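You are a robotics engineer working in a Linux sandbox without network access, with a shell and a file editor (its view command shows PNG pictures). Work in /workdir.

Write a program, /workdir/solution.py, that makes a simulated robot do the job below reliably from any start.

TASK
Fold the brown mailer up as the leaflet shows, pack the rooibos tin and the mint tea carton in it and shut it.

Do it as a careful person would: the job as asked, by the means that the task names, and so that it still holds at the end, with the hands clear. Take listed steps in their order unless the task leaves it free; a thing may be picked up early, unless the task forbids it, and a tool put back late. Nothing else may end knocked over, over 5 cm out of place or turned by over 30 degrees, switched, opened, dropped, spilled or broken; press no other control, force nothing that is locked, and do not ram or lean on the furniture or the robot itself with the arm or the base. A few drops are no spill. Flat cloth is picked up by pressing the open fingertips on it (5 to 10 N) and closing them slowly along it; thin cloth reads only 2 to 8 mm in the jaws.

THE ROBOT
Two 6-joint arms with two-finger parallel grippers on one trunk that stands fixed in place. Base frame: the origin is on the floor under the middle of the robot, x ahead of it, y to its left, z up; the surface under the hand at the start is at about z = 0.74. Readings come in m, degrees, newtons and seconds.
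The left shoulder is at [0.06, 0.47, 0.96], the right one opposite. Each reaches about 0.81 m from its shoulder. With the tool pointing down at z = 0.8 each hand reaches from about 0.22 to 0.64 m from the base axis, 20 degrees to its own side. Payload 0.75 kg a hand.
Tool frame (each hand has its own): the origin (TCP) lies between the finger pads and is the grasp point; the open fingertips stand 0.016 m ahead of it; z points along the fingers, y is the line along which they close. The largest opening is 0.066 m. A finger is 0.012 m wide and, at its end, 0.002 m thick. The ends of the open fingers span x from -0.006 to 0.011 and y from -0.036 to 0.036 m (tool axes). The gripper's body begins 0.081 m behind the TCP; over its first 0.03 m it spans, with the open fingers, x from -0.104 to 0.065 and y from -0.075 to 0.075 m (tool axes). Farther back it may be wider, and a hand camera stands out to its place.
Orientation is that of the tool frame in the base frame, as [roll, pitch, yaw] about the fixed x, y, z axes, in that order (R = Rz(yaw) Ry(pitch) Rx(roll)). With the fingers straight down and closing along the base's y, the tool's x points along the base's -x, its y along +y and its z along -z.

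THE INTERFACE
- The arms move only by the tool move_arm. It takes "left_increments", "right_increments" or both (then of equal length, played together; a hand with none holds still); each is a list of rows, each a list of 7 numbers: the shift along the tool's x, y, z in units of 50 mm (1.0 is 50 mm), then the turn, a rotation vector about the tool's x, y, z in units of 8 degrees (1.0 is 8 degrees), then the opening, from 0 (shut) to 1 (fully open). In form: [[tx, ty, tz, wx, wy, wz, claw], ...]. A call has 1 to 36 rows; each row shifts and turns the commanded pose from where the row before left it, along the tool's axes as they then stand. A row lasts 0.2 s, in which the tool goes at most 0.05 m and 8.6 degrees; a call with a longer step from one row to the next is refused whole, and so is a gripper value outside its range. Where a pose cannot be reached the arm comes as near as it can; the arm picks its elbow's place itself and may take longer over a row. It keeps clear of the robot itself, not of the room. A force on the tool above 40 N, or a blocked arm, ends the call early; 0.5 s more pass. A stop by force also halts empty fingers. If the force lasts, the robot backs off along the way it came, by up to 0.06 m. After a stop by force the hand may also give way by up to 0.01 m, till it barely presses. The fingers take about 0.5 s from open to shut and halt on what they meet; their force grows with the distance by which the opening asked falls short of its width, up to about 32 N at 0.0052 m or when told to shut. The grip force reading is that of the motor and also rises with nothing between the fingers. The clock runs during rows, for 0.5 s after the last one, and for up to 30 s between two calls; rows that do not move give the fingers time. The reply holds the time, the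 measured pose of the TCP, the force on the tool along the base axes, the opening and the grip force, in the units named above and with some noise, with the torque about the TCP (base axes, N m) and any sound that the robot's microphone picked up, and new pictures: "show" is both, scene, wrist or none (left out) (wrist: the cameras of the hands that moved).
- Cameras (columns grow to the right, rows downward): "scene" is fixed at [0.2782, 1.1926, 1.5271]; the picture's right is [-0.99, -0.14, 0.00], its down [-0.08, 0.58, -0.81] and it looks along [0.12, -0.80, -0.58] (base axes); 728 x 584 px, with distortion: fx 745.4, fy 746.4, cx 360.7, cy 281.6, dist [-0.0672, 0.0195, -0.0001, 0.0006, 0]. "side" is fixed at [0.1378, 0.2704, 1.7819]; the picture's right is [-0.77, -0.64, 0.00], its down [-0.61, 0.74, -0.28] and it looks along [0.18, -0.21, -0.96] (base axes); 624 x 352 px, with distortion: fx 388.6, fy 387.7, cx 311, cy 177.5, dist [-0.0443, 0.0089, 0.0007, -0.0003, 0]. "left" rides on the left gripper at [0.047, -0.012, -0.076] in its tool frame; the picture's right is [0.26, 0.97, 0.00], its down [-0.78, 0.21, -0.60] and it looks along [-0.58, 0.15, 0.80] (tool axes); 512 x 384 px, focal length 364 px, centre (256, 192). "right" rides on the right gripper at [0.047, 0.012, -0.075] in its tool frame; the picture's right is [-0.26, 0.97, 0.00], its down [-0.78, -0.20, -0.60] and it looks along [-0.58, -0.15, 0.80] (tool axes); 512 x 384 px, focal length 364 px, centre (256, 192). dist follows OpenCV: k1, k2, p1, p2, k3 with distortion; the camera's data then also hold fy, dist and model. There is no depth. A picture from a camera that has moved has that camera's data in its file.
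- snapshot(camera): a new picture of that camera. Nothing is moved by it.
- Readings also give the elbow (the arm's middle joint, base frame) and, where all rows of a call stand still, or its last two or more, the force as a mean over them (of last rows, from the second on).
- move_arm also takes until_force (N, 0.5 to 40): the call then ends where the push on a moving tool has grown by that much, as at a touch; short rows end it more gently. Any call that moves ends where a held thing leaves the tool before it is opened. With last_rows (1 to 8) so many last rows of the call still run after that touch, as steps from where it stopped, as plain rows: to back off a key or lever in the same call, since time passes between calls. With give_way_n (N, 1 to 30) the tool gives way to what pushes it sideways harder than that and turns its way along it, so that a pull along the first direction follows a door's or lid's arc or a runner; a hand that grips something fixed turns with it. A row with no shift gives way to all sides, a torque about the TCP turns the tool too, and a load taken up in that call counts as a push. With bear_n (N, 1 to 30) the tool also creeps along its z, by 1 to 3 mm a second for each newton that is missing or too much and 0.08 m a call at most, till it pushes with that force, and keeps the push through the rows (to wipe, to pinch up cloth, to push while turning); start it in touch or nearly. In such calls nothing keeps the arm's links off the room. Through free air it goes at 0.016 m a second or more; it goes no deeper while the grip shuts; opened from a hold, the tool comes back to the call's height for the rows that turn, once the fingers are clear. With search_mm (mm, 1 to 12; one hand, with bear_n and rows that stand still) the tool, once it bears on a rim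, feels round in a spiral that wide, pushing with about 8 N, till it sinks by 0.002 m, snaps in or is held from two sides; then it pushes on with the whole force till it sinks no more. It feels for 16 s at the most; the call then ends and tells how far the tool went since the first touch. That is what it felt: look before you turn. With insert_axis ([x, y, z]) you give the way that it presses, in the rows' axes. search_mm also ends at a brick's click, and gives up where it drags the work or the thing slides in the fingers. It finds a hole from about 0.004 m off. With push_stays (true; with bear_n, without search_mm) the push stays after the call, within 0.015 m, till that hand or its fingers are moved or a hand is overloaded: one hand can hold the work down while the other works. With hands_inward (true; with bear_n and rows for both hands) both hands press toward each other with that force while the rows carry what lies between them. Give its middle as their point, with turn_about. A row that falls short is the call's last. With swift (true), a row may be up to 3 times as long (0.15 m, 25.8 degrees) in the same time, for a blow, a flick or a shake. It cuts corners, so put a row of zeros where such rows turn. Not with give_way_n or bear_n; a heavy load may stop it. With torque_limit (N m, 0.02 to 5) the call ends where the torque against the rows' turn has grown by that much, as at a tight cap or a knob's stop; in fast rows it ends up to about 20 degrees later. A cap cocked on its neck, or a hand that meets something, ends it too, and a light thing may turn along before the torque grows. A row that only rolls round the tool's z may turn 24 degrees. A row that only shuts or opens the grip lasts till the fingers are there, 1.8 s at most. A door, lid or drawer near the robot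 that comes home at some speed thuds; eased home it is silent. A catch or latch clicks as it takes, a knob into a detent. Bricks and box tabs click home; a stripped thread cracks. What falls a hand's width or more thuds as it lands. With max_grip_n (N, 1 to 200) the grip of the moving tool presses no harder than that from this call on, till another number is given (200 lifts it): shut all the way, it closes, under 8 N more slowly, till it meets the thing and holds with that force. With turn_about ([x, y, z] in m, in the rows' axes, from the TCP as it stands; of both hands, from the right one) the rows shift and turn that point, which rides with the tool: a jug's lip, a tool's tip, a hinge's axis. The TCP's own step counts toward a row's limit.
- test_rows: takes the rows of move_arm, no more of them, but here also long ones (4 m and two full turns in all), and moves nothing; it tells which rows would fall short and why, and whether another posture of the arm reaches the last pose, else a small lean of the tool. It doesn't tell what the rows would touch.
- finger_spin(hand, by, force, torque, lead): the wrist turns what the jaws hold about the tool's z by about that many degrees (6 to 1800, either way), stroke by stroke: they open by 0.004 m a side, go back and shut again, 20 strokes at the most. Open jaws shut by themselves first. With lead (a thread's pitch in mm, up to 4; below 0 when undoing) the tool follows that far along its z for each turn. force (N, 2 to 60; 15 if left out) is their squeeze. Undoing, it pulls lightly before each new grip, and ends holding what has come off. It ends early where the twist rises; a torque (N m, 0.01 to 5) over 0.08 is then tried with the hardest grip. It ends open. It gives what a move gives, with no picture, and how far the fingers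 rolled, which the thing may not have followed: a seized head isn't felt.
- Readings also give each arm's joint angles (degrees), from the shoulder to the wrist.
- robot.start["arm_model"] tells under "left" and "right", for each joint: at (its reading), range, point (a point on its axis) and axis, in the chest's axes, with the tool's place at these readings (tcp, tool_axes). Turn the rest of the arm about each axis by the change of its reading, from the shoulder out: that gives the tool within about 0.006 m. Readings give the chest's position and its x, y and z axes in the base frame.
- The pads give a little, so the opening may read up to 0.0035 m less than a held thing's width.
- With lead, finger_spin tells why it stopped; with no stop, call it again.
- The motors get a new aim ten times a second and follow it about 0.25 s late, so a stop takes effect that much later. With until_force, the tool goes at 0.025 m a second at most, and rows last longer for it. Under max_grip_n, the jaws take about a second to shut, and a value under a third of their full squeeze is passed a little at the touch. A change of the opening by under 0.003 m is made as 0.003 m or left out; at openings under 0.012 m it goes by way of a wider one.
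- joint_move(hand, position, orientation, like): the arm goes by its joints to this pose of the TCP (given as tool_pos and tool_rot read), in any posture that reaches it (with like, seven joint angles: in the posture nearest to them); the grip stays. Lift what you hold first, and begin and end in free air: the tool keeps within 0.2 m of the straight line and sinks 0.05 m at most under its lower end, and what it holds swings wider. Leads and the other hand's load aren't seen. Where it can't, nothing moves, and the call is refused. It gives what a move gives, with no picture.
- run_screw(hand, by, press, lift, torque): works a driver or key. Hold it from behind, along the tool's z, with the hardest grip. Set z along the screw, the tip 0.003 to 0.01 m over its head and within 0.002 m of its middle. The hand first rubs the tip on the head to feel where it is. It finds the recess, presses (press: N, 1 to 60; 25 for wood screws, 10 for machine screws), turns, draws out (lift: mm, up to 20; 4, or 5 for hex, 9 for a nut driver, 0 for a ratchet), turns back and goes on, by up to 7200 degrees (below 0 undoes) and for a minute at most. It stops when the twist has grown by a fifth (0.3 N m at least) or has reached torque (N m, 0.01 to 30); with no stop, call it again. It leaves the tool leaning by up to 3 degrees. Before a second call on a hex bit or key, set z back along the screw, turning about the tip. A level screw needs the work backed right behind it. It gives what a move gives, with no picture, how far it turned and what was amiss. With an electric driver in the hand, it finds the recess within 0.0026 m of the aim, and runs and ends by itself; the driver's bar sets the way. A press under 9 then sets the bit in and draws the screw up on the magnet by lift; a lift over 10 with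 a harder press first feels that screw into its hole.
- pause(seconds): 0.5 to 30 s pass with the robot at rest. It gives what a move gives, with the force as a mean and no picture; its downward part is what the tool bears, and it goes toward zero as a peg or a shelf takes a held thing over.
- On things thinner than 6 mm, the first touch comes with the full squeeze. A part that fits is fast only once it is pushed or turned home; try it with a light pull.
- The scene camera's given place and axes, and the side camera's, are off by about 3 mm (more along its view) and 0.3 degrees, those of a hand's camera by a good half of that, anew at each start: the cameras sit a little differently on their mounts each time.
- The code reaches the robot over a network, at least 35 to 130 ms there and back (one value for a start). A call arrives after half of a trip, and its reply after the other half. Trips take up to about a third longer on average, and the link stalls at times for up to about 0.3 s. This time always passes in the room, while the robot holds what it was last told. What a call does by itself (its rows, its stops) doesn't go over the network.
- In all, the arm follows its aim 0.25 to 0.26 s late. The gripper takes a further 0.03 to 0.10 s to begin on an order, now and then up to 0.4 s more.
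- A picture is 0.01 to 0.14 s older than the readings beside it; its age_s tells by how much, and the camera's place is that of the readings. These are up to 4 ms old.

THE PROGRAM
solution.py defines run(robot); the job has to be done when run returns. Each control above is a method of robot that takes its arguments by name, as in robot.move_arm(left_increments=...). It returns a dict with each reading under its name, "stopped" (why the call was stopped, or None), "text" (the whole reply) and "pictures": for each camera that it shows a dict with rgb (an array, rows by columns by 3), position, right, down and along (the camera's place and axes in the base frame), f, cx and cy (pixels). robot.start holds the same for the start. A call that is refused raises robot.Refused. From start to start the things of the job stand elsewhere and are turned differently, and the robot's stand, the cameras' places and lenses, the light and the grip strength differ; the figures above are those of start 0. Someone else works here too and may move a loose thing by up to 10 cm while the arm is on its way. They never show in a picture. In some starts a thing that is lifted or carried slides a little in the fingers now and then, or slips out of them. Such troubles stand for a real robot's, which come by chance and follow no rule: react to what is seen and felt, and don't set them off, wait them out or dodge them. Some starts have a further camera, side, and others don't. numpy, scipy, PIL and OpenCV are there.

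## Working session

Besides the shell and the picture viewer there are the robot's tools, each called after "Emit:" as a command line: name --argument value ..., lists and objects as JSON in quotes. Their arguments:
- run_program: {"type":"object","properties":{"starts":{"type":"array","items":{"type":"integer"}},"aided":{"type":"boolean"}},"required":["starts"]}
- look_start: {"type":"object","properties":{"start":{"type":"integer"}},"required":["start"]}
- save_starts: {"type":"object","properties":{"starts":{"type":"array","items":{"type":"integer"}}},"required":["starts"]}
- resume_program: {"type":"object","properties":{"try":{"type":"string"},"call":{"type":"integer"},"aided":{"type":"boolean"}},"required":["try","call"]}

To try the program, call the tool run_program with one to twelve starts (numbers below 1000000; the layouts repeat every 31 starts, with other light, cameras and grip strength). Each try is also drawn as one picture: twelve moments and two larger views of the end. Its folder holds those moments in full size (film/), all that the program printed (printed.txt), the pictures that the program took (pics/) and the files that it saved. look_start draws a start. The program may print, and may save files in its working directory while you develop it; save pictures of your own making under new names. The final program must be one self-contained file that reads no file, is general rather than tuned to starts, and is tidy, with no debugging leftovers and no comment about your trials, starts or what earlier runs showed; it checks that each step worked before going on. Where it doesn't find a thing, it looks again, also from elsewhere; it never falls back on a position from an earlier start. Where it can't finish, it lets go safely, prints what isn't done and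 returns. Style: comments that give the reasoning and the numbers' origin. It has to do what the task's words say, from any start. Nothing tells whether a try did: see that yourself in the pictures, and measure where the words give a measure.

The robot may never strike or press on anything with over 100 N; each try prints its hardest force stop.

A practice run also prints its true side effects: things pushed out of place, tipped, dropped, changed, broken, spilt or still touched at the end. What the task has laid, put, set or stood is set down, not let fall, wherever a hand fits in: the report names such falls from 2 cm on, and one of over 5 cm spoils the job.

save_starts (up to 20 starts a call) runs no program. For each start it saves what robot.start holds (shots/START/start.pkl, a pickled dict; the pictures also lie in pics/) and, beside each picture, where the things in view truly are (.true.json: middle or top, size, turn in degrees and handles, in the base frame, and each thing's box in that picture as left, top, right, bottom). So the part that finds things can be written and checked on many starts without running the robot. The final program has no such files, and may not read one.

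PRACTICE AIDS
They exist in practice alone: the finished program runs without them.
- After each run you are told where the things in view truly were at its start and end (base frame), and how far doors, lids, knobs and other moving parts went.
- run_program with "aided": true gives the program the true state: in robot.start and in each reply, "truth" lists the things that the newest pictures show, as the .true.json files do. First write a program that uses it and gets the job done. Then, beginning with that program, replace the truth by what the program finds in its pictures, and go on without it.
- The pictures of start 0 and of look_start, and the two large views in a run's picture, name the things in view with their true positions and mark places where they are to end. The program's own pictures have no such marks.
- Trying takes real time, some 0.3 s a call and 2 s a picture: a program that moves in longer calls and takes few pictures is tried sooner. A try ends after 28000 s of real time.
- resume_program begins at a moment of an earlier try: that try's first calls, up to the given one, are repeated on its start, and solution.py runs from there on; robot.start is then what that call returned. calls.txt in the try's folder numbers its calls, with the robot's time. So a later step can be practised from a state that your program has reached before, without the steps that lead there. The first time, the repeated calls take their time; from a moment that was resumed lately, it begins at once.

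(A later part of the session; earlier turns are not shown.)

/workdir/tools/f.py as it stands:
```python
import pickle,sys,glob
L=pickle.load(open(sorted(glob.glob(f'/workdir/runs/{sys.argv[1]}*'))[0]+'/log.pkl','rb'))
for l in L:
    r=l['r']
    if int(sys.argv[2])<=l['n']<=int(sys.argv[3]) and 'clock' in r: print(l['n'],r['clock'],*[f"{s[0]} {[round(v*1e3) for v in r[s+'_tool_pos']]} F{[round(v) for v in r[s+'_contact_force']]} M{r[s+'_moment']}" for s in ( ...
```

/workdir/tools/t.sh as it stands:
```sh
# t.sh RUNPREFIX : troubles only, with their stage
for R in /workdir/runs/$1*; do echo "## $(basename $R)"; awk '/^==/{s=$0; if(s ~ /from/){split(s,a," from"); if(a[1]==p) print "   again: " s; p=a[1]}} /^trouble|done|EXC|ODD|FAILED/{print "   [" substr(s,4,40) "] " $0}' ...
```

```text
truly, parts that move: brown mailer left wall top turns from 90 (shut) to 0 (open) degrees: 0 at the start, -0.2 to 98.1 on the way, 82.2 at the end; brown mailer left outer wall turns from 90 (shut) to 0 (open) degrees: -0 at the start, -0.1 to 90.6 on the way, 89.6 at the end; brown mailer left inner wall turns from 90 (shut) to 0 (open) degrees: 0 at the start, 0 to 109.4 on the way, 97.1 at the end; brown mailer left front ear turns from 90 (shut) to 0 (open) degrees: -0 at the start, -40.2 to 172 on the way, 89.5 at the end; brown mailer right front ear turns from 90 (shut) to 0 (open) degrees: -0 at the start, -40.2 to 172 on the way, 89.5 at the end; brown mailer right inner wall turns from 90 (shut) to 0 (open) degrees: 0 at the start, -0.1 to 105.6 on the way, 97.3 at the end; brown mailer right wall top turns from 90 (shut) to 0 (open) degrees: 0 at the start, -1.7 to 98.3 on the way, 82 at the end; brown mailer left back ear turns from 90 (shut) to 0 (open) degrees: 0 at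 the start, -27.8 to 172 on the way, 89.5 at the end

start 31017: the program ran to its end; ended at 907 s after 345 calls; force stops 0; side effects: none; picture: runs/098_start31017/film.png
truly, at the start (base frame, m): brown mailer middle [0.361, -0.008, 0.741], turned -57.0 degrees; rooibos tin middle [0.352, 0.271, 0.749], turned 124.0 degrees; brown mailer inside top [0.364, -0.006, 0.743], turned -57.0 degrees; mint tea carton middle [0.422, -0.299, 0.749], turned -146.0 degrees; brown mailer left outer wall middle [0.29, 0.102, 0.741], turned to -0.0 degrees (shut 90.0, open 0.0); brown mailer left wall top middle [0.271, 0.131, 0.741], turned to 0.0 degrees (shut 90.0, open 0.0); brown mailer right front ear middle [0.352, -0.156, 0.741], turned to -0.0 degrees (shut 90.0, open 0.0); brown mailer left front ear middle [0.223, 0.046, 0.741], turned to -0.0 degrees (shut 90.0, open 0.0); brown mailer left inner wall middle [0.253, 0.16, 0.741], turned to 0.0 degrees (shut 90.0, open 0.0); brown mailer left back ear middle [0.369, 0.14, 0.741], turned to 0.0 degrees (shut 90.0, open 0.0); brown mailer front wall middle [0.287, -0.055, 0.741], turned to 0.0 degrees (shut 90.0, open 0.0); brown mailer right outer wall middle [0.431, -0.117, 0.741], turned to -0.0 degrees (shut 90.0, open 0.0); brown mailer right wall top middle [0.45, -0.147, 0.741], turned to 0.0 degrees (shut 90.0, open 0.0); brown mailer right inner wall middle [0.468, -0.175, 0.741], turned to 0.0 degrees (shut 90.0, open 0.0); brown mailer back wall middle [0.435, 0.04, 0.741], turned to -0.0 degrees (shut 90.0, open 0.0); brown mailer left lid wing middle [0.448, 0.179, 0.741], turned to 0.0 degrees (shut 90.0, open 0.0)
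truly, at the end (base frame, m): brown mailer middle [0.375, -0.004, 0.741], turned -91.0 degrees; rooibos tin middle [0.378, 0.033, 0.752], turned -1.0 degrees; brown mailer inside top [0.379, -0.004, 0.743], turned -91.0 degrees; mint tea carton middle [0.381, -0.042, 0.752], turned -1.0 degrees; brown mailer right wall top middle [0.373, -0.099, 0.805], turned to 82.2 degrees (shut 90.0, open 0.0); brown mailer left wall top middle [0.377, 0.091, 0.805], turned to 84.9 degrees (shut 90.0, open 0.0); brown mailer right outer wall middle [0.372, -0.103, 0.773], turned to 89.6 degrees (shut 90.0, open 0.0); brown mailer right back ear middle [0.403, -0.1, 0.771], turned to 89.5 degrees (shut 90.0, open 0.0); brown mailer right inner wall middle [0.373, -0.096, 0.774], turned to 97.1 degrees (shut 90.0, open 0.0); brown mailer left outer wall middle [0.377, 0.094, 0.773], turned to 89.6 degrees (shut 90.0, open 0.0); brown mailer right front ear middle [0.341, -0.099, 0.772], turned to 89.5 degrees (shut 90.0, open 0.0); brown mailer right lid wing middle [0.374, -0.088, 0.779], turned to 98.5 degrees (shut 90.0, open 0.0); brown mailer left inner wall middle [0.377, 0.087, 0.774], turned to 94.4 degrees (shut 90.0, open 0.0); brown mailer left front ear middle [0.345, 0.091, 0.772], turned to 89.5 degrees (shut 90.0, open 0.0); brown mailer left back ear middle [0.408, 0.09, 0.771], turned to 89.5 degrees (shut 90.0, open 0.0); brown mailer left lid wing middle [0.378, 0.079, 0.779], turned to 98.8 degrees (shut 90.0, open 0.0)
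truly, parts that move: brown mailer left outer wall turns from 90 (shut) to 0 (open) degrees: -0 at the start, -0.1 to 90.6 on the way, 89.6 at the end; brown mailer left wall top turns from 90 (shut) to 0 (open) degrees: 0 at the start, -0.2 to 98.5 on the way, 84.9 at the end; brown mailer right front ear turns from 90 (shut) to 0 (open) degrees: -0 at the start, -31 to 172 on the way, 89.5 at the end; brown mailer left front ear turns from 90 (shut) to 0 (open) degrees: -0 at the start, -31 to 172 on the way, 89.5 at the end; brown mailer left inner wall turns from 90 (shut) to 0 (open) degrees: 0 at the start, 0 to 111.3 on the way, 94.4 at the end; brown mailer left back ear turns from 90 (shut) to 0 (open) degrees: 0 at the start, -27.2 to 172 on the way, 89.5 at the end; brown mailer front wall turns from 90 (shut) to 0 (open) degrees: 0 at the start, 0 to 147.7 on the way, 89.4 at the end; brown mailer right outer wall turns from 90 (shut) to 0 (open) degrees: -0 at the start, -0 to 90.8 on the way, 89.6 at the end
```

```bash
cd /workdir && cp keep/final_097.py solution.py && md5sum solution.py; sh tools/t.sh 098 230 | grep -v "click, click\|done: the mailer"; echo; grep -n -i "stop" runs/097_start158/calls.txt | head -5; grep -n -i "stop" runs/097_start148/calls.txt | head -5
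```

```text
51dd8204dd22d2fc17eb0b69fcdd279d  solution.py
## 098_start31006
## 098_start31007
   [roll the right wall in from #169 t=454] #193 roll_side<side_wall r 19 88 47 e 1 -3 1 w32.9 | Rbear=89 Rinner=57 Router=88 Rtop=90 Rfear=89 ODD {'stopped in row 10 (right hand)': 'the held thing left the tool; the commanded pos
## 098_start31010
   [raise the back wall from #24 t=30] trouble: the rooibos tin is no longer under the hand
   again: == raise the back wall from #37 t=50
## 098_start31013
## 098_start31017
   [pack the rooibos tin from #231 t=620] #238 carry<move l -72 278 80 w16.0 | rooi(298 276 0 103) ODD {'stopped in row 15 (left hand)': 'the held thing left the tool; the commanded pose is now the measured one'}
   [pack the rooibos tin from #231 t=620] trouble: stopped in row 15 (left hand): the held thing left the tool; the commanded pose is now the measured one
   again: == pack the rooibos tin from #245 t=646
## 098_start31018
## 098_start31023
   [raise the front wall from #125 t=282] #139 push_front<front_wall l -12 89 63 w64.8 r 26 43 18 w65.9 | Lfear=-20 front=144 Rfear=-20 ODD {'stopped in row 20 (right hand)': 'the force on the tool passed its limit at 40 N (the re
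## 098_start31026
   [pack the rooibos tin from #234 t=631] trouble: the rooibos tin is no longer under the hand
   again: == pack the rooibos tin from #245 t=651
## 098_start31027
   [roll the left wall in from #221 t=571] #235 roll_side<side_wall l 21 85 52 e 4 -6 6 w32.6 | Lbear=95 Ltop=99 Linner=35 Louter=90 Lfear=96 ODD {'stopped in row 10 (left hand)': 'the held thing left the tool; the commanded pose 
## 098_start31028
## 098_start31029
## 098_start31030
   [roll the left wall in from #212 t=544] #229 roll_side<side_wall r -10 46 19 e -2 -118 -109 w0.0 | Linner=106 Ltop=74 ODD {'stopped in row 1 (right hand)': 'the force on the tool passed its limit at 40 N (the readings are from 
```

```bash
cd /workdir && head -5 runs/097_start158/calls.txt | cut -c1-200; grep -vc xxxx runs/097_start158/calls.txt; awk '{$1="";$2="";print}' runs/097_start158/calls.txt | sed 's/[0-9.]//g' | sort | uniq -c | sort -rn | head -8; cat runs/097_start148/printed.txt; python3 tools/f.py 098_start31030 227 230 r 2>&1 | cut -c1-200 | head; grep -n "#229\|#228\|#230" runs/098_start31030/out.txt | cut -c1-420; cmp runs/097_start148/solution.py solution.py && echo same
```

```text
1 4.0 s move_arm
2 4.1 s snapshot
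3 4.2 s snapshot
4 5.7 s snapshot
5 5.8 s snapshot
331
    207   s move_arm
    124   s snapshot
trouble: the wing has not come up
trouble: stopped in row 11 (left hand): the held thing left the tool; the commanded pose is now the measured one
done: the mailer is folded, packed and shut
227 610.8 r [363, -49, 759] F[2, 2, 24] M[0.11, -0.28, -0.01] 
228 612.0 r [363, -49, 759] F[3, 2, 23] M[0.02, -0.05, -0.01] 
229 612.6 r [362, -47, 761] F[0, 1, 0] M[0.08, -0.03, -0.03] stopped in row 1 (right hand): the force on the tool passed 
230 616.0 r [362, -165, 872] F[9, 8, -3] M[0.08, -0.2, 0.0] 
169:#228 roll_side<side_wall l 19 94 49 e 2 -1 3 w8.7
170:#229 roll_side<side_wall r -10 46 19 e -2 -118 -109 w0.0 | Linner=106 Ltop=74 ODD {'stopped in row 1 (right hand)': 'the force on the tool passed its limit at 40 N (the readings are from after the stop); the commanded pose is now the measured one'}
171:#230 roll_side<side_wall l 19 95 48 w8.4 r -7 164 130 w0.0 | box(370 2 -1) TILT2
same
```

View /workdir/runs/097_start148/film.png

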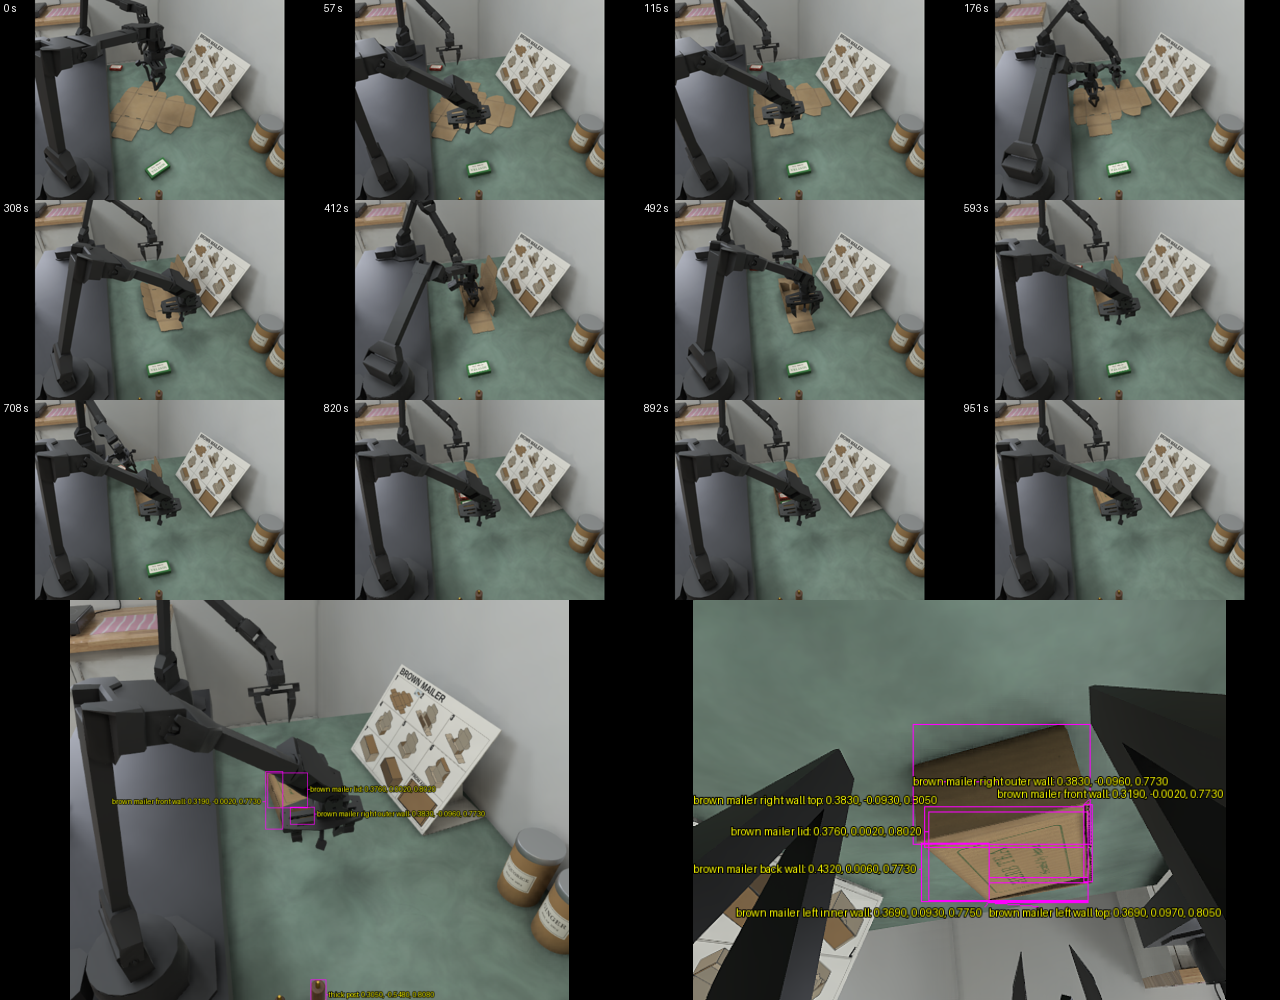

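Emit:
run_program --starts '[620005,620008,620009,620011,620012,620014,620015,620016,620019,620020,620021,620022]'

```text
start 620005: the program ran to its end; ended at 898 s after 336 calls; force stops 0; side effects: none; picture: runs/099_start620005/film.png
truly, at the start (base frame, m): brown mailer middle [0.319, -0.059, 0.741], turned -86.0 degrees; rooibos tin middle [0.387, 0.291, 0.749], turned 49.0 degrees; brown mailer inside top [0.323, -0.059, 0.743], turned -86.0 degrees; mint tea carton middle [0.462, -0.34, 0.749], turned 59.0 degrees; brown mailer right inner wall middle [0.332, -0.258, 0.741], turned to 0.0 degrees (shut 90.0, open 0.0); brown mailer right back ear middle [0.413, -0.173, 0.741], turned to 0.0 degrees (shut 90.0, open 0.0); brown mailer right wall top middle [0.33, -0.224, 0.741], turned to 0.0 degrees (shut 90.0, open 0.0); brown mailer right lid wing middle [0.501, -0.157, 0.741], turned to 0.0 degrees (shut 90.0, open 0.0); brown mailer right outer wall middle [0.327, -0.189, 0.741], turned to -0.0 degrees (shut 90.0, open 0.0); brown mailer left outer wall middle [0.31, 0.07, 0.741], turned to -0.0 degrees (shut 90.0, open 0.0); brown mailer left wall top middle [0.307, 0.105, 0.741], turned to 0.0 degrees (shut 90.0, open 0.0); brown mailer left front ear middle [0.224, 0.054, 0.741], turned to -0.0 degrees (shut 90.0, open 0.0); brown mailer left inner wall middle [0.305, 0.139, 0.741], turned to 0.0 degrees (shut 90.0, open 0.0); brown mailer left back ear middle [0.397, 0.066, 0.741], turned to 0.0 degrees (shut 90.0, open 0.0); leaflet middle [0.731, -0.164, 0.873], turned -91.0 degrees; brown mailer front wall middle [0.231, -0.065, 0.741], turned to 0.0 degrees (shut 90.0, open 0.0)
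truly, at the end (base frame, m): brown mailer middle [0.376, -0.004, 0.741], turned -94.0 degrees; rooibos tin middle [0.385, 0.032, 0.752], turned -5.0 degrees; brown mailer inside top [0.38, -0.005, 0.743], turned -94.0 degrees; mint tea carton middle [0.38, -0.042, 0.752], turned -3.0 degrees; brown mailer right wall top middle [0.37, -0.099, 0.805], turned to 81.0 degrees (shut 90.0, open 0.0); brown mailer left wall top middle [0.383, 0.091, 0.805], turned to 82.1 degrees (shut 90.0, open 0.0); brown mailer left outer wall middle [0.383, 0.094, 0.773], turned to 89.6 degrees (shut 90.0, open 0.0); brown mailer right outer wall middle [0.37, -0.103, 0.773], turned to 89.6 degrees (shut 90.0, open 0.0); brown mailer left front ear middle [0.351, 0.093, 0.772], turned to 89.6 degrees (shut 90.0, open 0.0); brown mailer right back ear middle [0.401, -0.101, 0.771], turned to 89.5 degrees (shut 90.0, open 0.0); brown mailer right inner wall middle [0.37, -0.096, 0.775], turned to 98.2 degrees (shut 90.0, open 0.0); brown mailer left inner wall middle [0.382, 0.087, 0.774], turned to 97.2 degrees (shut 90.0, open 0.0); brown mailer right front ear middle [0.338, -0.097, 0.772], turned to 89.5 degrees (shut 90.0, open 0.0); brown mailer left back ear middle [0.413, 0.089, 0.771], turned to 89.5 degrees (shut 90.0, open 0.0); brown mailer right lid wing middle [0.372, -0.088, 0.779], turned to 98.1 degrees (shut 90.0, open 0.0); brown mailer left lid wing middle [0.383, 0.079, 0.779], turned to 98.3 degrees (shut 90.0, open 0.0)
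truly, parts that move: brown mailer right inner wall turns from 90 (shut) to 0 (open) degrees: 0 at the start, -0.1 to 109.4 on the way, 98.2 at the end; brown mailer right back ear turns from 90 (shut) to 0 (open) degrees: 0 at the start, -12.4 to 172 on the way, 89.5 at the end; brown mailer right wall top turns from 90 (shut) to 0 (open) degrees: 0 at the start, -1.6 to 93.4 on the way, 81 at the end; brown mailer right lid wing turns from 90 (shut) to 0 (open) degrees: 0 at the start, 0 to 172 on the way, 98.1 at the end; brown mailer right outer wall turns from 90 (shut) to 0 (open) degrees: -0 at the start, -0.1 to 90.9 on the way, 89.6 at the end; brown mailer left outer wall turns from 90 (shut) to 0 (open) degrees: -0 at the start, -0.1 to 90.6 on the way, 89.6 at the end; brown mailer left wall top turns from 90 (shut) to 0 (open) degrees: 0 at the start, -0.1 to 98.5 on the way, 82.1 at the end; brown mailer left front ear turns from 90 (shut) to 0 (open) degrees: -0 at the start, -43.4 to 172 on the way, 89.6 at the end
done: the mailer is folded, packed and shut

start 620008: the program ran to its end; ended at 901 s after 336 calls; force stops 2, the hardest at 40 N; side effects: none; picture: runs/099_start620008/film.png
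truly, at the start (base frame, m): brown mailer middle [0.336, -0.042, 0.741], turned -116.0 degrees; rooibos tin middle [0.239, 0.307, 0.749], turned 78.0 degrees; brown mailer inside top [0.339, -0.044, 0.743], turned -116.0 degrees; mint tea carton middle [0.342, -0.293, 0.749], turned 42.0 degrees; brown mailer right back ear middle [0.36, -0.188, 0.741], turned to 0.0 degrees (shut 90.0, open 0.0); brown mailer left front ear middle [0.311, 0.104, 0.741], turned to -0.0 degrees (shut 90.0, open 0.0); brown mailer right lid wing middle [0.444, -0.218, 0.741], turned to 0.0 degrees (shut 90.0, open 0.0); brown mailer left wall top middle [0.409, 0.106, 0.741], turned to 0.0 degrees (shut 90.0, open 0.0); brown mailer left outer wall middle [0.393, 0.074, 0.741], turned to -0.0 degrees (shut 90.0, open 0.0); brown mailer back wall middle [0.415, -0.081, 0.741], turned to -0.0 degrees (shut 90.0, open 0.0); brown mailer left inner wall middle [0.424, 0.136, 0.741], turned to 0.0 degrees (shut 90.0, open 0.0); brown mailer right outer wall middle [0.278, -0.159, 0.741], turned to -0.0 degrees (shut 90.0, open 0.0); brown mailer right wall top middle [0.263, -0.19, 0.741], turned to 0.0 degrees (shut 90.0, open 0.0); brown mailer lid middle [0.492, -0.119, 0.741], turned to -0.0 degrees (shut 90.0, open 0.0); brown mailer right inner wall middle [0.248, -0.221, 0.741], turned to 0.0 degrees (shut 90.0, open 0.0); brown mailer front wall middle [0.257, -0.003, 0.741], turned to 0.0 degrees (shut 90.0, open 0.0)
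truly, at the end (base frame, m): brown mailer middle [0.374, -0.007, 0.741], turned -89.0 degrees; rooibos tin middle [0.376, 0.027, 0.752], turned -180.0 degrees; brown mailer inside top [0.378, -0.007, 0.743], turned -89.0 degrees; mint tea carton middle [0.378, -0.046, 0.752], turned -179.0 degrees; brown mailer right wall top middle [0.375, -0.102, 0.805], turned to 81.9 degrees (shut 90.0, open 0.0); brown mailer left wall top middle [0.373, 0.088, 0.805], turned to 81.3 degrees (shut 90.0, open 0.0); brown mailer right outer wall middle [0.375, -0.105, 0.773], turned to 89.6 degrees (shut 90.0, open 0.0); brown mailer right inner wall middle [0.375, -0.098, 0.774], turned to 97.4 degrees (shut 90.0, open 0.0); brown mailer right back ear middle [0.406, -0.102, 0.771], turned to 89.5 degrees (shut 90.0, open 0.0); brown mailer left outer wall middle [0.373, 0.092, 0.773], turned to 89.6 degrees (shut 90.0, open 0.0); brown mailer right lid wing middle [0.376, -0.091, 0.779], turned to 98.0 degrees (shut 90.0, open 0.0); brown mailer left back ear middle [0.404, 0.089, 0.771], turned to 89.5 degrees (shut 90.0, open 0.0); brown mailer left inner wall middle [0.373, 0.085, 0.775], turned to 97.9 degrees (shut 90.0, open 0.0); brown mailer left front ear middle [0.341, 0.088, 0.772], turned to 89.5 degrees (shut 90.0, open 0.0); brown mailer left lid wing middle [0.374, 0.077, 0.779], turned to 98.0 degrees (shut 90.0, open 0.0); brown mailer lid middle [0.374, -0.007, 0.802], turned to 91.5 degrees (shut 90.0, open 0.0)
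truly, parts that move: brown mailer right back ear turns from 90 (shut) to 0 (open) degrees: 0 at the start, -14.1 to 172 on the way, 89.5 at the end; brown mailer left front ear turns from 90 (shut) to 0 (open) degrees: -0 at the start, -32.8 to 172 on the way, 89.5 at the end; brown mailer right lid wing turns from 90 (shut) to 0 (open) degrees: 0 at the start, -0.2 to 172 on the way, 98 at the end; brown mailer left wall top turns from 90 (shut) to 0 (open) degrees: 0 at the start, -0.2 to 93.8 on the way, 81.3 at the end; brown mailer left outer wall turns from 90 (shut) to 0 (open) degrees: -0 at the start, -0.1 to 90.6 on the way, 89.6 at the end; brown mailer back wall turns from 90 (shut) to 0 (open) degrees: -0 at the start, -0.1 to 148.2 on the way, 90.9 at the end; brown mailer left inner wall turns from 90 (shut) to 0 (open) degrees: 0 at the start, 0 to 109.1 on the way, 97.9 at the end; brown mailer right outer wall turns from 90 (shut) to 0 (open) degrees: -0 at the start, -0.1 to 90.9 on the way, 89.6 at the end
done: the mailer is folded, packed and shut

start 620009: the program ran to its end; ended at 916 s after 339 calls; force stops 0; side effects: none; picture: runs/099_start620009/film.png
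truly, at the start (base frame, m): brown mailer middle [0.299, -0.002, 0.741], turned -82.0 degrees; rooibos tin middle [0.412, 0.345, 0.749], turned 14.0 degrees; brown mailer inside top [0.303, -0.001, 0.743], turned -82.0 degrees; mint tea carton middle [0.445, -0.3, 0.749], turned 177.0 degrees; brown mailer right wall top middle [0.321, -0.165, 0.741], turned to 0.0 degrees (shut 90.0, open 0.0); brown mailer right outer wall middle [0.316, -0.13, 0.741], turned to -0.0 degrees (shut 90.0, open 0.0); brown mailer right inner wall middle [0.326, -0.199, 0.741], turned to 0.0 degrees (shut 90.0, open 0.0); brown mailer left back ear middle [0.369, 0.129, 0.741], turned to 0.0 degrees (shut 90.0, open 0.0); brown mailer left outer wall middle [0.282, 0.127, 0.741], turned to -0.0 degrees (shut 90.0, open 0.0); brown mailer right front ear middle [0.229, -0.132, 0.741], turned to -0.0 degrees (shut 90.0, open 0.0); brown mailer right back ear middle [0.401, -0.109, 0.741], turned to 0.0 degrees (shut 90.0, open 0.0); brown mailer left wall top middle [0.277, 0.162, 0.741], turned to 0.0 degrees (shut 90.0, open 0.0); brown mailer left inner wall middle [0.272, 0.196, 0.741], turned to 0.0 degrees (shut 90.0, open 0.0); brown mailer back wall middle [0.386, 0.01, 0.741], turned to -0.0 degrees (shut 90.0, open 0.0); brown mailer left lid wing middle [0.458, 0.131, 0.741], turned to 0.0 degrees (shut 90.0, open 0.0); brown mailer left front ear middle [0.197, 0.106, 0.741], turned to -0.0 degrees (shut 90.0, open 0.0)
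truly, at the end (base frame, m): brown mailer middle [0.371, 0.01, 0.741], turned -90.0 degrees; rooibos tin middle [0.376, 0.048, 0.752], turned 0.0 degrees; brown mailer inside top [0.375, 0.01, 0.743], turned -90.0 degrees; mint tea carton middle [0.381, -0.027, 0.752], turned -179.0 degrees; brown mailer left wall top middle [0.371, 0.105, 0.805], turned to 81.2 degrees (shut 90.0, open 0.0); brown mailer right wall top middle [0.371, -0.085, 0.805], turned to 80.2 degrees (shut 90.0, open 0.0); brown mailer left outer wall middle [0.371, 0.108, 0.773], turned to 89.6 degrees (shut 90.0, open 0.0); brown mailer right outer wall middle [0.371, -0.089, 0.773], turned to 89.6 degrees (shut 90.0, open 0.0); brown mailer left inner wall middle [0.371, 0.101, 0.775], turned to 98.0 degrees (shut 90.0, open 0.0); brown mailer left back ear middle [0.402, 0.105, 0.771], turned to 89.5 degrees (shut 90.0, open 0.0); brown mailer left front ear middle [0.34, 0.105, 0.772], turned to 89.5 degrees (shut 90.0, open 0.0); brown mailer left lid wing middle [0.373, 0.097, 0.779], turned to 90.5 degrees (shut 90.0, open 0.0); brown mailer right inner wall middle [0.371, -0.081, 0.775], turned to 99.0 degrees (shut 90.0, open 0.0); brown mailer right back ear middle [0.402, -0.085, 0.771], turned to 89.5 degrees (shut 90.0, open 0.0); brown mailer right front ear middle [0.339, -0.085, 0.772], turned to 89.5 degrees (shut 90.0, open 0.0); brown mailer right lid wing middle [0.372, -0.075, 0.779], turned to 95.5 degrees (shut 90.0, open 0.0)
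truly, parts that move: brown mailer right wall top turns from 90 (shut) to 0 (open) degrees: 0 at the start, -1.7 to 94 on the way, 80.2 at the end; brown mailer right outer wall turns from 90 (shut) to 0 (open) degrees: -0 at the start, -0 to 90.8 on the way, 89.6 at the end; brown mailer right inner wall turns from 90 (shut) to 0 (open) degrees: 0 at the start, -0.1 to 105.7 on the way, 99 at the end; brown mailer left back ear turns from 90 (shut) to 0 (open) degrees: 0 at the start, -27.8 to 159.4 on the way, 89.5 at the end; brown mailer left outer wall turns from 90 (shut) to 0 (open) degrees: -0 at the start, -0 to 90.4 on the way, 89.6 at the end; brown mailer right front ear turns from 90 (shut) to 0 (open) degrees: -0 at the start, -39 to 172 on the way, 89.5 at the end; brown mailer right back ear turns from 90 (shut) to 0 (open) degrees: 0 at the start, -14 to 172 on the way, 89.5 at the end; brown mailer left wall top turns from 90 (shut) to 0 (open) degrees: 0 at the start, -0.2 to 96.5 on the way, 81.2 at the end
done: the mailer is folded, packed and shut

start 620011: the program ran to its end; ended at 875 s after 335 calls; force stops 0; side effects: none; picture: runs/099_start620011/film.png
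truly, at the start (base frame, m): brown mailer middle [0.354, 0.094, 0.741], turned -83.0 degrees; rooibos tin middle [0.331, 0.455, 0.749], turned -171.0 degrees; brown mailer inside top [0.358, 0.095, 0.743], turned -83.0 degrees; mint tea carton middle [0.4, -0.228, 0.749], turned -47.0 degrees; brown mailer left back ear middle [0.425, 0.224, 0.741], turned to 0.0 degrees (shut 90.0, open 0.0); brown mailer left inner wall middle [0.33, 0.292, 0.741], turned to 0.0 degrees (shut 90.0, open 0.0); brown mailer left wall top middle [0.334, 0.258, 0.741], turned to 0.0 degrees (shut 90.0, open 0.0); brown mailer left lid wing middle [0.514, 0.225, 0.741], turned to 0.0 degrees (shut 90.0, open 0.0); brown mailer left outer wall middle [0.338, 0.224, 0.741], turned to -0.0 degrees (shut 90.0, open 0.0); brown mailer right front ear middle [0.282, -0.035, 0.741], turned to -0.0 degrees (shut 90.0, open 0.0); brown mailer right outer wall middle [0.37, -0.035, 0.741], turned to -0.0 degrees (shut 90.0, open 0.0); brown mailer right wall top middle [0.374, -0.069, 0.741], turned to 0.0 degrees (shut 90.0, open 0.0); brown mailer left front ear middle [0.253, 0.203, 0.741], turned to -0.0 degrees (shut 90.0, open 0.0); brown mailer front wall middle [0.267, 0.084, 0.741], turned to 0.0 degrees (shut 90.0, open 0.0); brown mailer back wall middle [0.441, 0.105, 0.741], turned to -0.0 degrees (shut 90.0, open 0.0); brown mailer right inner wall middle [0.378, -0.103, 0.741], turned to 0.0 degrees (shut 90.0, open 0.0)
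truly, at the end (base frame, m): brown mailer middle [0.372, 0.006, 0.741], turned -90.0 degrees; rooibos tin middle [0.377, 0.04, 0.752], turned 1.0 degrees; brown mailer inside top [0.376, 0.006, 0.743], turned -90.0 degrees; mint tea carton middle [0.378, -0.032, 0.752], turned 1.0 degrees; brown mailer left wall top middle [0.372, 0.101, 0.805], turned to 81.4 degrees (shut 90.0, open 0.0); brown mailer right wall top middle [0.372, -0.089, 0.805], turned to 81.9 degrees (shut 90.0, open 0.0); brown mailer left outer wall middle [0.372, 0.104, 0.773], turned to 89.6 degrees (shut 90.0, open 0.0); brown mailer left inner wall middle [0.372, 0.097, 0.775], turned to 97.8 degrees (shut 90.0, open 0.0); brown mailer left back ear middle [0.403, 0.101, 0.771], turned to 89.5 degrees (shut 90.0, open 0.0); brown mailer right outer wall middle [0.372, -0.093, 0.773], turned to 89.6 degrees (shut 90.0, open 0.0); brown mailer left front ear middle [0.34, 0.101, 0.772], turned to 89.5 degrees (shut 90.0, open 0.0); brown mailer left lid wing middle [0.373, 0.09, 0.779], turned to 97.8 degrees (shut 90.0, open 0.0); brown mailer right inner wall middle [0.372, -0.086, 0.774], turned to 97.4 degrees (shut 90.0, open 0.0); brown mailer right front ear middle [0.34, -0.09, 0.772], turned to 89.5 degrees (shut 90.0, open 0.0); brown mailer right back ear middle [0.403, -0.089, 0.771], turned to 89.5 degrees (shut 90.0, open 0.0); brown mailer right lid wing middle [0.373, -0.078, 0.779], turned to 98.0 degrees (shut 90.0, open 0.0)
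truly, parts that move: brown mailer left back ear turns from 90 (shut) to 0 (open) degrees: 0 at the start, -25.7 to 172 on the way, 89.5 at the end; brown mailer left inner wall turns from 90 (shut) to 0 (open) degrees: 0 at the start, -0.1 to 104.8 on the way, 97.8 at the end; brown mailer left wall top turns from 90 (shut) to 0 (open) degrees: 0 at the start, -0.2 to 98.3 on the way, 81.4 at the end; brown mailer left lid wing turns from 90 (shut) to 0 (open) degrees: 0 at the start, -16.9 to 172 on the way, 97.8 at the end; brown mailer left outer wall turns from 90 (shut) to 0 (open) degrees: -0 at the start, -0.1 to 90.6 on the way, 89.6 at the end; brown mailer right front ear turns from 90 (shut) to 0 (open) degrees: -0 at the start, -46.9 to 172 on the way, 89.5 at the end; brown mailer right outer wall turns from 90 (shut) to 0 (open) degrees: -0 at the start, -0 to 90.9 on the way, 89.6 at the end; brown mailer right wall top turns from 90 (shut) to 0 (open) degrees: 0 at the start, -1.6 to 97.4 on the way, 81.9 at the end
done: the mailer is folded, packed and shut

start 620012: the program ran to its end; ended at 868 s after 318 calls; force stops 1, the hardest at 40 N; side effects: none; picture: runs/099_start620012/film.png
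truly, at the start (base frame, m): brown mailer middle [0.324, -0.135, 0.741], turned -124.0 degrees; rooibos tin middle [0.475, 0.134, 0.749], turned 116.0 degrees; brown mailer inside top [0.327, -0.137, 0.743], turned -124.0 degrees; mint tea carton middle [0.32, -0.421, 0.749], turned -47.0 degrees; brown mailer left front ear middle [0.319, 0.013, 0.741], turned to -0.0 degrees (shut 90.0, open 0.0); brown mailer front wall middle [0.251, -0.086, 0.741], turned to 0.0 degrees (shut 90.0, open 0.0); brown mailer left outer wall middle [0.396, -0.027, 0.741], turned to -0.0 degrees (shut 90.0, open 0.0); brown mailer left wall top middle [0.416, 0.002, 0.741], turned to 0.0 degrees (shut 90.0, open 0.0); brown mailer left inner wall middle [0.435, 0.03, 0.741], turned to 0.0 degrees (shut 90.0, open 0.0); brown mailer left back ear middle [0.463, -0.084, 0.741], turned to 0.0 degrees (shut 90.0, open 0.0); brown mailer right lid wing middle [0.407, -0.324, 0.741], turned to 0.0 degrees (shut 90.0, open 0.0); brown mailer right front ear middle [0.185, -0.186, 0.741], turned to -0.0 degrees (shut 90.0, open 0.0); brown mailer back wall middle [0.397, -0.184, 0.741], turned to -0.0 degrees (shut 90.0, open 0.0); brown mailer right back ear middle [0.329, -0.283, 0.741], turned to 0.0 degrees (shut 90.0, open 0.0); thick post middle [0.355, -0.648, 0.808], turned -90.0 degrees; brown mailer right outer wall middle [0.251, -0.243, 0.741], turned to -0.0 degrees (shut 90.0, open 0.0)
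truly, at the end (base frame, m): brown mailer middle [0.371, -0.01, 0.741], turned -91.0 degrees; rooibos tin middle [0.376, 0.023, 0.752], turned 179.0 degrees; brown mailer inside top [0.375, -0.01, 0.743], turned -91.0 degrees; mint tea carton middle [0.377, -0.048, 0.752], turned -179.0 degrees; brown mailer right wall top middle [0.369, -0.105, 0.805], turned to 84.4 degrees (shut 90.0, open 0.0); brown mailer left wall top middle [0.372, 0.085, 0.805], turned to 85.6 degrees (shut 90.0, open 0.0); brown mailer right outer wall middle [0.369, -0.108, 0.773], turned to 89.6 degrees (shut 90.0, open 0.0); brown mailer right back ear middle [0.4, -0.105, 0.771], turned to 89.5 degrees (shut 90.0, open 0.0); brown mailer right inner wall middle [0.369, -0.101, 0.774], turned to 94.9 degrees (shut 90.0, open 0.0); brown mailer left outer wall middle [0.372, 0.089, 0.773], turned to 89.6 degrees (shut 90.0, open 0.0); brown mailer right lid wing middle [0.37, -0.094, 0.779], turned to 97.9 degrees (shut 90.0, open 0.0); brown mailer left inner wall middle [0.372, 0.082, 0.774], turned to 93.8 degrees (shut 90.0, open 0.0); brown mailer left front ear middle [0.341, 0.086, 0.772], turned to 89.5 degrees (shut 90.0, open 0.0); brown mailer left back ear middle [0.403, 0.085, 0.771], turned to 89.5 degrees (shut 90.0, open 0.0); brown mailer left lid wing middle [0.373, 0.074, 0.779], turned to 98.1 degrees (shut 90.0, open 0.0); brown mailer lid middle [0.371, -0.01, 0.802], turned to 91.5 degrees (shut 90.0, open 0.0)
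truly, parts that move: brown mailer left front ear turns from 90 (shut) to 0 (open) degrees: -0 at the start, -40 to 172 on the way, 89.5 at the end; brown mailer front wall turns from 90 (shut) to 0 (open) degrees: 0 at the start, 0 to 149.8 on the way, 89.3 at the end; brown mailer left outer wall turns from 90 (shut) to 0 (open) degrees: -0 at the start, -0 to 90.6 on the way, 89.6 at the end; brown mailer left wall top turns from 90 (shut) to 0 (open) degrees: 0 at the start, -0.1 to 98.7 on the way, 85.6 at the end; brown mailer left inner wall turns from 90 (shut) to 0 (open) degrees: 0 at the start, 0 to 106.9 on the way, 93.8 at the end; brown mailer left back ear turns from 90 (shut) to 0 (open) degrees: 0 at the start, -26.9 to 172 on the way, 89.5 at the end; brown mailer right lid wing turns from 90 (shut) to 0 (open) degrees: 0 at the start, 0 to 172 on the way, 97.9 at the end; brown mailer right front ear turns from 90 (shut) to 0 (open) degrees: -0 at the start, -40 to 172 on the way, 89.5 at the end
done: the mailer is folded, packed and shut

start 620014: the program ran to its end; ended at 907 s after 329 calls; force stops 0; side effects: none; picture: runs/099_start620014/film.png
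truly, at the start (base frame, m): brown mailer middle [0.299, 0.041, 0.741], turned -121.0 degrees; rooibos tin middle [0.253, 0.346, 0.749], turned 160.0 degrees; brown mailer inside top [0.302, 0.039, 0.743], turned -121.0 degrees; mint tea carton middle [0.378, -0.339, 0.749], turned -125.0 degrees; brown mailer left wall top middle [0.384, 0.183, 0.741], turned to 0.0 degrees (shut 90.0, open 0.0); brown mailer left inner wall middle [0.401, 0.212, 0.741], turned to 0.0 degrees (shut 90.0, open 0.0); brown mailer left outer wall middle [0.366, 0.153, 0.741], turned to -0.0 degrees (shut 90.0, open 0.0); brown mailer right back ear middle [0.311, -0.106, 0.741], turned to 0.0 degrees (shut 90.0, open 0.0); brown mailer left front ear middle [0.286, 0.189, 0.741], turned to -0.0 degrees (shut 90.0, open 0.0); brown mailer right lid wing middle [0.391, -0.143, 0.741], turned to 0.0 degrees (shut 90.0, open 0.0); brown mailer left back ear middle [0.435, 0.1, 0.741], turned to 0.0 degrees (shut 90.0, open 0.0); brown mailer right outer wall middle [0.231, -0.07, 0.741], turned to -0.0 degrees (shut 90.0, open 0.0); brown mailer right wall top middle [0.213, -0.1, 0.741], turned to 0.0 degrees (shut 90.0, open 0.0); brown mailer back wall middle [0.374, -0.004, 0.741], turned to -0.0 degrees (shut 90.0, open 0.0); brown mailer right inner wall middle [0.196, -0.129, 0.741], turned to 0.0 degrees (shut 90.0, open 0.0); brown mailer lid middle [0.448, -0.049, 0.741], turned to -0.0 degrees (shut 90.0, open 0.0)
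truly, at the end (base frame, m): brown mailer middle [0.388, -0.005, 0.741], turned -80.0 degrees; rooibos tin middle [0.388, 0.025, 0.752], turned 12.0 degrees; brown mailer inside top [0.392, -0.005, 0.743], turned -80.0 degrees; mint tea carton middle [0.401, -0.042, 0.752], turned -167.0 degrees; brown mailer left lid wing middle [0.426, 0.113, 0.86], turned to 2.7 degrees (shut 90.0, open 0.0); brown mailer right wall top middle [0.405, -0.099, 0.805], turned to 79.7 degrees (shut 90.0, open 0.0); brown mailer right lid wing middle [0.465, -0.104, 0.86], turned to -0.2 degrees (shut 90.0, open 0.0); brown mailer left wall top middle [0.372, 0.088, 0.805], turned to 80.0 degrees (shut 90.0, open 0.0); brown mailer right front ear middle [0.373, -0.104, 0.772], turned to 89.7 degrees (shut 90.0, open 0.0); brown mailer right outer wall middle [0.405, -0.102, 0.773], turned to 89.7 degrees (shut 90.0, open 0.0); brown mailer left back ear middle [0.403, 0.094, 0.772], turned to 89.6 degrees (shut 90.0, open 0.0); brown mailer left outer wall middle [0.371, 0.092, 0.773], turned to 89.6 degrees (shut 90.0, open 0.0); brown mailer right inner wall middle [0.404, -0.095, 0.775], turned to 99.6 degrees (shut 90.0, open 0.0); brown mailer left inner wall middle [0.372, 0.085, 0.775], turned to 99.2 degrees (shut 90.0, open 0.0); brown mailer right back ear middle [0.436, -0.094, 0.772], turned to 89.6 degrees (shut 90.0, open 0.0); brown mailer left front ear middle [0.341, 0.083, 0.772], turned to 89.8 degrees (shut 90.0, open 0.0)
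truly, parts that move: brown mailer left wall top turns from 90 (shut) to 0 (open) degrees: 0 at the start, -0.1 to 98.4 on the way, 80 at the end; brown mailer left inner wall turns from 90 (shut) to 0 (open) degrees: 0 at the start, 0 to 103.3 on the way, 99.2 at the end; brown mailer left outer wall turns from 90 (shut) to 0 (open) degrees: -0 at the start, -0 to 90.6 on the way, 89.6 at the end; brown mailer right back ear turns from 90 (shut) to 0 (open) degrees: 0 at the start, -11.1 to 172 on the way, 89.6 at the end; brown mailer left front ear turns from 90 (shut) to 0 (open) degrees: -0 at the start, -30.5 to 172 on the way, 89.8 at the end; brown mailer right lid wing turns from 90 (shut) to 0 (open) degrees: 0 at the start, -0.2 to 0.3 on the way, -0.2 at the end; brown mailer left back ear turns from 90 (shut) to 0 (open) degrees: 0 at the start, -22.9 to 172 on the way, 89.6 at the end; brown mailer right outer wall turns from 90 (shut) to 0 (open) degrees: -0 at the start, -0 to 90.9 on the way, 89.7 at the end
trouble: the left hand has not got hold of the tuck flap (opening 0.0 mm)
trouble: the left hand has not got hold of the tuck flap (opening 0.0 mm)
trouble: the left hand has not got hold of the tuck flap (opening 0.0 mm)
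trouble: the left hand has not got hold of the tuck flap (opening 0.0 mm)
not done, with all that follows it: fold the tuck flap (it has not held after five tries)

start 620015: the program ran to its end; ended at 867 s after 315 calls; force stops 1, the hardest at 40 N; side effects: none; picture: runs/099_start620015/film.png
truly, at the start (base frame, m): brown mailer middle [0.375, -0.126, 0.741], turned -102.0 degrees; rooibos tin middle [0.425, 0.18, 0.749], turned 27.0 degrees; brown mailer inside top [0.379, -0.127, 0.743], turned -102.0 degrees; mint tea carton middle [0.453, -0.42, 0.749], turned 146.0 degrees; brown mailer right back ear middle [0.435, -0.261, 0.741], turned to 0.0 degrees (shut 90.0, open 0.0); brown mailer right wall top middle [0.341, -0.288, 0.741], turned to 0.0 degrees (shut 90.0, open 0.0); brown mailer right outer wall middle [0.348, -0.253, 0.741], turned to -0.0 degrees (shut 90.0, open 0.0); brown mailer right inner wall middle [0.334, -0.321, 0.741], turned to 0.0 degrees (shut 90.0, open 0.0); brown mailer right lid wing middle [0.524, -0.269, 0.741], turned to 0.0 degrees (shut 90.0, open 0.0); brown mailer right front ear middle [0.266, -0.226, 0.741], turned to -0.0 degrees (shut 90.0, open 0.0); brown mailer back wall middle [0.461, -0.144, 0.741], turned to -0.0 degrees (shut 90.0, open 0.0); brown mailer left front ear middle [0.314, 0.009, 0.741], turned to -0.0 degrees (shut 90.0, open 0.0); brown mailer lid middle [0.546, -0.161, 0.741], turned to -0.0 degrees (shut 90.0, open 0.0); brown mailer front wall middle [0.289, -0.108, 0.741], turned to 0.0 degrees (shut 90.0, open 0.0); brown mailer left outer wall middle [0.401, 0.001, 0.741], turned to -0.0 degrees (shut 90.0, open 0.0); brown mailer left wall top middle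 [0.408, 0.035, 0.741], turned to 0.0 degrees (shut 90.0, open 0.0)
truly, at the end (base frame, m): brown mailer middle [0.377, -0.005, 0.741], turned -90.0 degrees; rooibos tin middle [0.382, 0.033, 0.752], turned 1.0 degrees; brown mailer inside top [0.381, -0.005, 0.743], turned -90.0 degrees; mint tea carton middle [0.386, -0.044, 0.752], turned -179.0 degrees; brown mailer right wall top middle [0.377, -0.1, 0.805], turned to 86.2 degrees (shut 90.0, open 0.0); brown mailer left wall top middle [0.376, 0.091, 0.804], turned to 91.2 degrees (shut 90.0, open 0.0); brown mailer right outer wall middle [0.377, -0.103, 0.773], turned to 89.6 degrees (shut 90.0, open 0.0); brown mailer left outer wall middle [0.376, 0.094, 0.773], turned to 89.6 degrees (shut 90.0, open 0.0); brown mailer right inner wall middle [0.377, -0.096, 0.774], turned to 93.2 degrees (shut 90.0, open 0.0); brown mailer left back ear middle [0.407, 0.091, 0.771], turned to 89.5 degrees (shut 90.0, open 0.0); brown mailer right front ear middle [0.345, -0.1, 0.772], turned to 89.5 degrees (shut 90.0, open 0.0); brown mailer left inner wall middle [0.376, 0.087, 0.773], turned to 88.1 degrees (shut 90.0, open 0.0); brown mailer left front ear middle [0.345, 0.09, 0.772], turned to 89.6 degrees (shut 90.0, open 0.0); brown mailer left lid wing middle [0.378, 0.079, 0.779], turned to 98.3 degrees (shut 90.0, open 0.0); brown mailer lid middle [0.377, -0.005, 0.802], turned to 91.5 degrees (shut 90.0, open 0.0); brown mailer back wall middle [0.433, -0.004, 0.773], turned to 90.9 degrees (shut 90.0, open 0.0)
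truly, parts that move: brown mailer right back ear turns from 90 (shut) to 0 (open) degrees: 0 at the start, -14.4 to 172 on the way, 89.5 at the end; brown mailer right wall top turns from 90 (shut) to 0 (open) degrees: 0 at the start, -1.3 to 98.3 on the way, 86.2 at the end; brown mailer right outer wall turns from 90 (shut) to 0 (open) degrees: -0 at the start, -0.1 to 90.9 on the way, 89.6 at the end; brown mailer right inner wall turns from 90 (shut) to 0 (open) degrees: 0 at the start, -0.1 to 108.2 on the way, 93.2 at the end; brown mailer right lid wing turns from 90 (shut) to 0 (open) degrees: 0 at the start, -0.2 to 172 on the way, 98.5 at the end; brown mailer right front ear turns from 90 (shut) to 0 (open) degrees: -0 at the start, -37.2 to 172 on the way, 89.5 at the end; brown mailer back wall turns from 90 (shut) to 0 (open) degrees: -0 at the start, -0.1 to 148.3 on the way, 90.9 at the end; brown mailer left front ear turns from 90 (shut) to 0 (open) degrees: -0 at the start, -37.2 to 172 on the way, 89.6 at the end
done: the mailer is folded, packed and shut

start 620016: the program ran to its end; ended at 848 s after 303 calls; force stops 0; side effects: none; picture: runs/099_start620016/film.png
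truly, at the start (base frame, m): brown mailer middle [0.327, -0.076, 0.741], turned -75.0 degrees; rooibos tin middle [0.401, 0.263, 0.749], turned 117.0 degrees; brown mailer inside top [0.331, -0.075, 0.743], turned -75.0 degrees; mint tea carton middle [0.439, -0.484, 0.749], turned 57.0 degrees; brown mailer right wall top middle [0.37, -0.235, 0.741], turned to 0.0 degrees (shut 90.0, open 0.0); brown mailer right outer wall middle [0.361, -0.201, 0.741], turned to -0.0 degrees (shut 90.0, open 0.0); brown mailer right inner wall middle [0.379, -0.268, 0.741], turned to 0.0 degrees (shut 90.0, open 0.0); brown mailer right back ear middle [0.442, -0.169, 0.741], turned to 0.0 degrees (shut 90.0, open 0.0); brown mailer right front ear middle [0.274, -0.214, 0.741], turned to -0.0 degrees (shut 90.0, open 0.0); brown mailer left back ear middle [0.379, 0.063, 0.741], turned to 0.0 degrees (shut 90.0, open 0.0); brown mailer left wall top middle [0.284, 0.083, 0.741], turned to 0.0 degrees (shut 90.0, open 0.0); brown mailer left outer wall middle [0.293, 0.05, 0.741], turned to -0.0 degrees (shut 90.0, open 0.0); brown mailer left inner wall middle [0.275, 0.116, 0.741], turned to 0.0 degrees (shut 90.0, open 0.0); brown mailer left lid wing middle [0.467, 0.076, 0.741], turned to 0.0 degrees (shut 90.0, open 0.0); brown mailer right lid wing middle [0.524, -0.137, 0.741], turned to 0.0 degrees (shut 90.0, open 0.0); brown mailer left front ear middle [0.212, 0.017, 0.741], turned to -0.0 degrees (shut 90.0, open 0.0)
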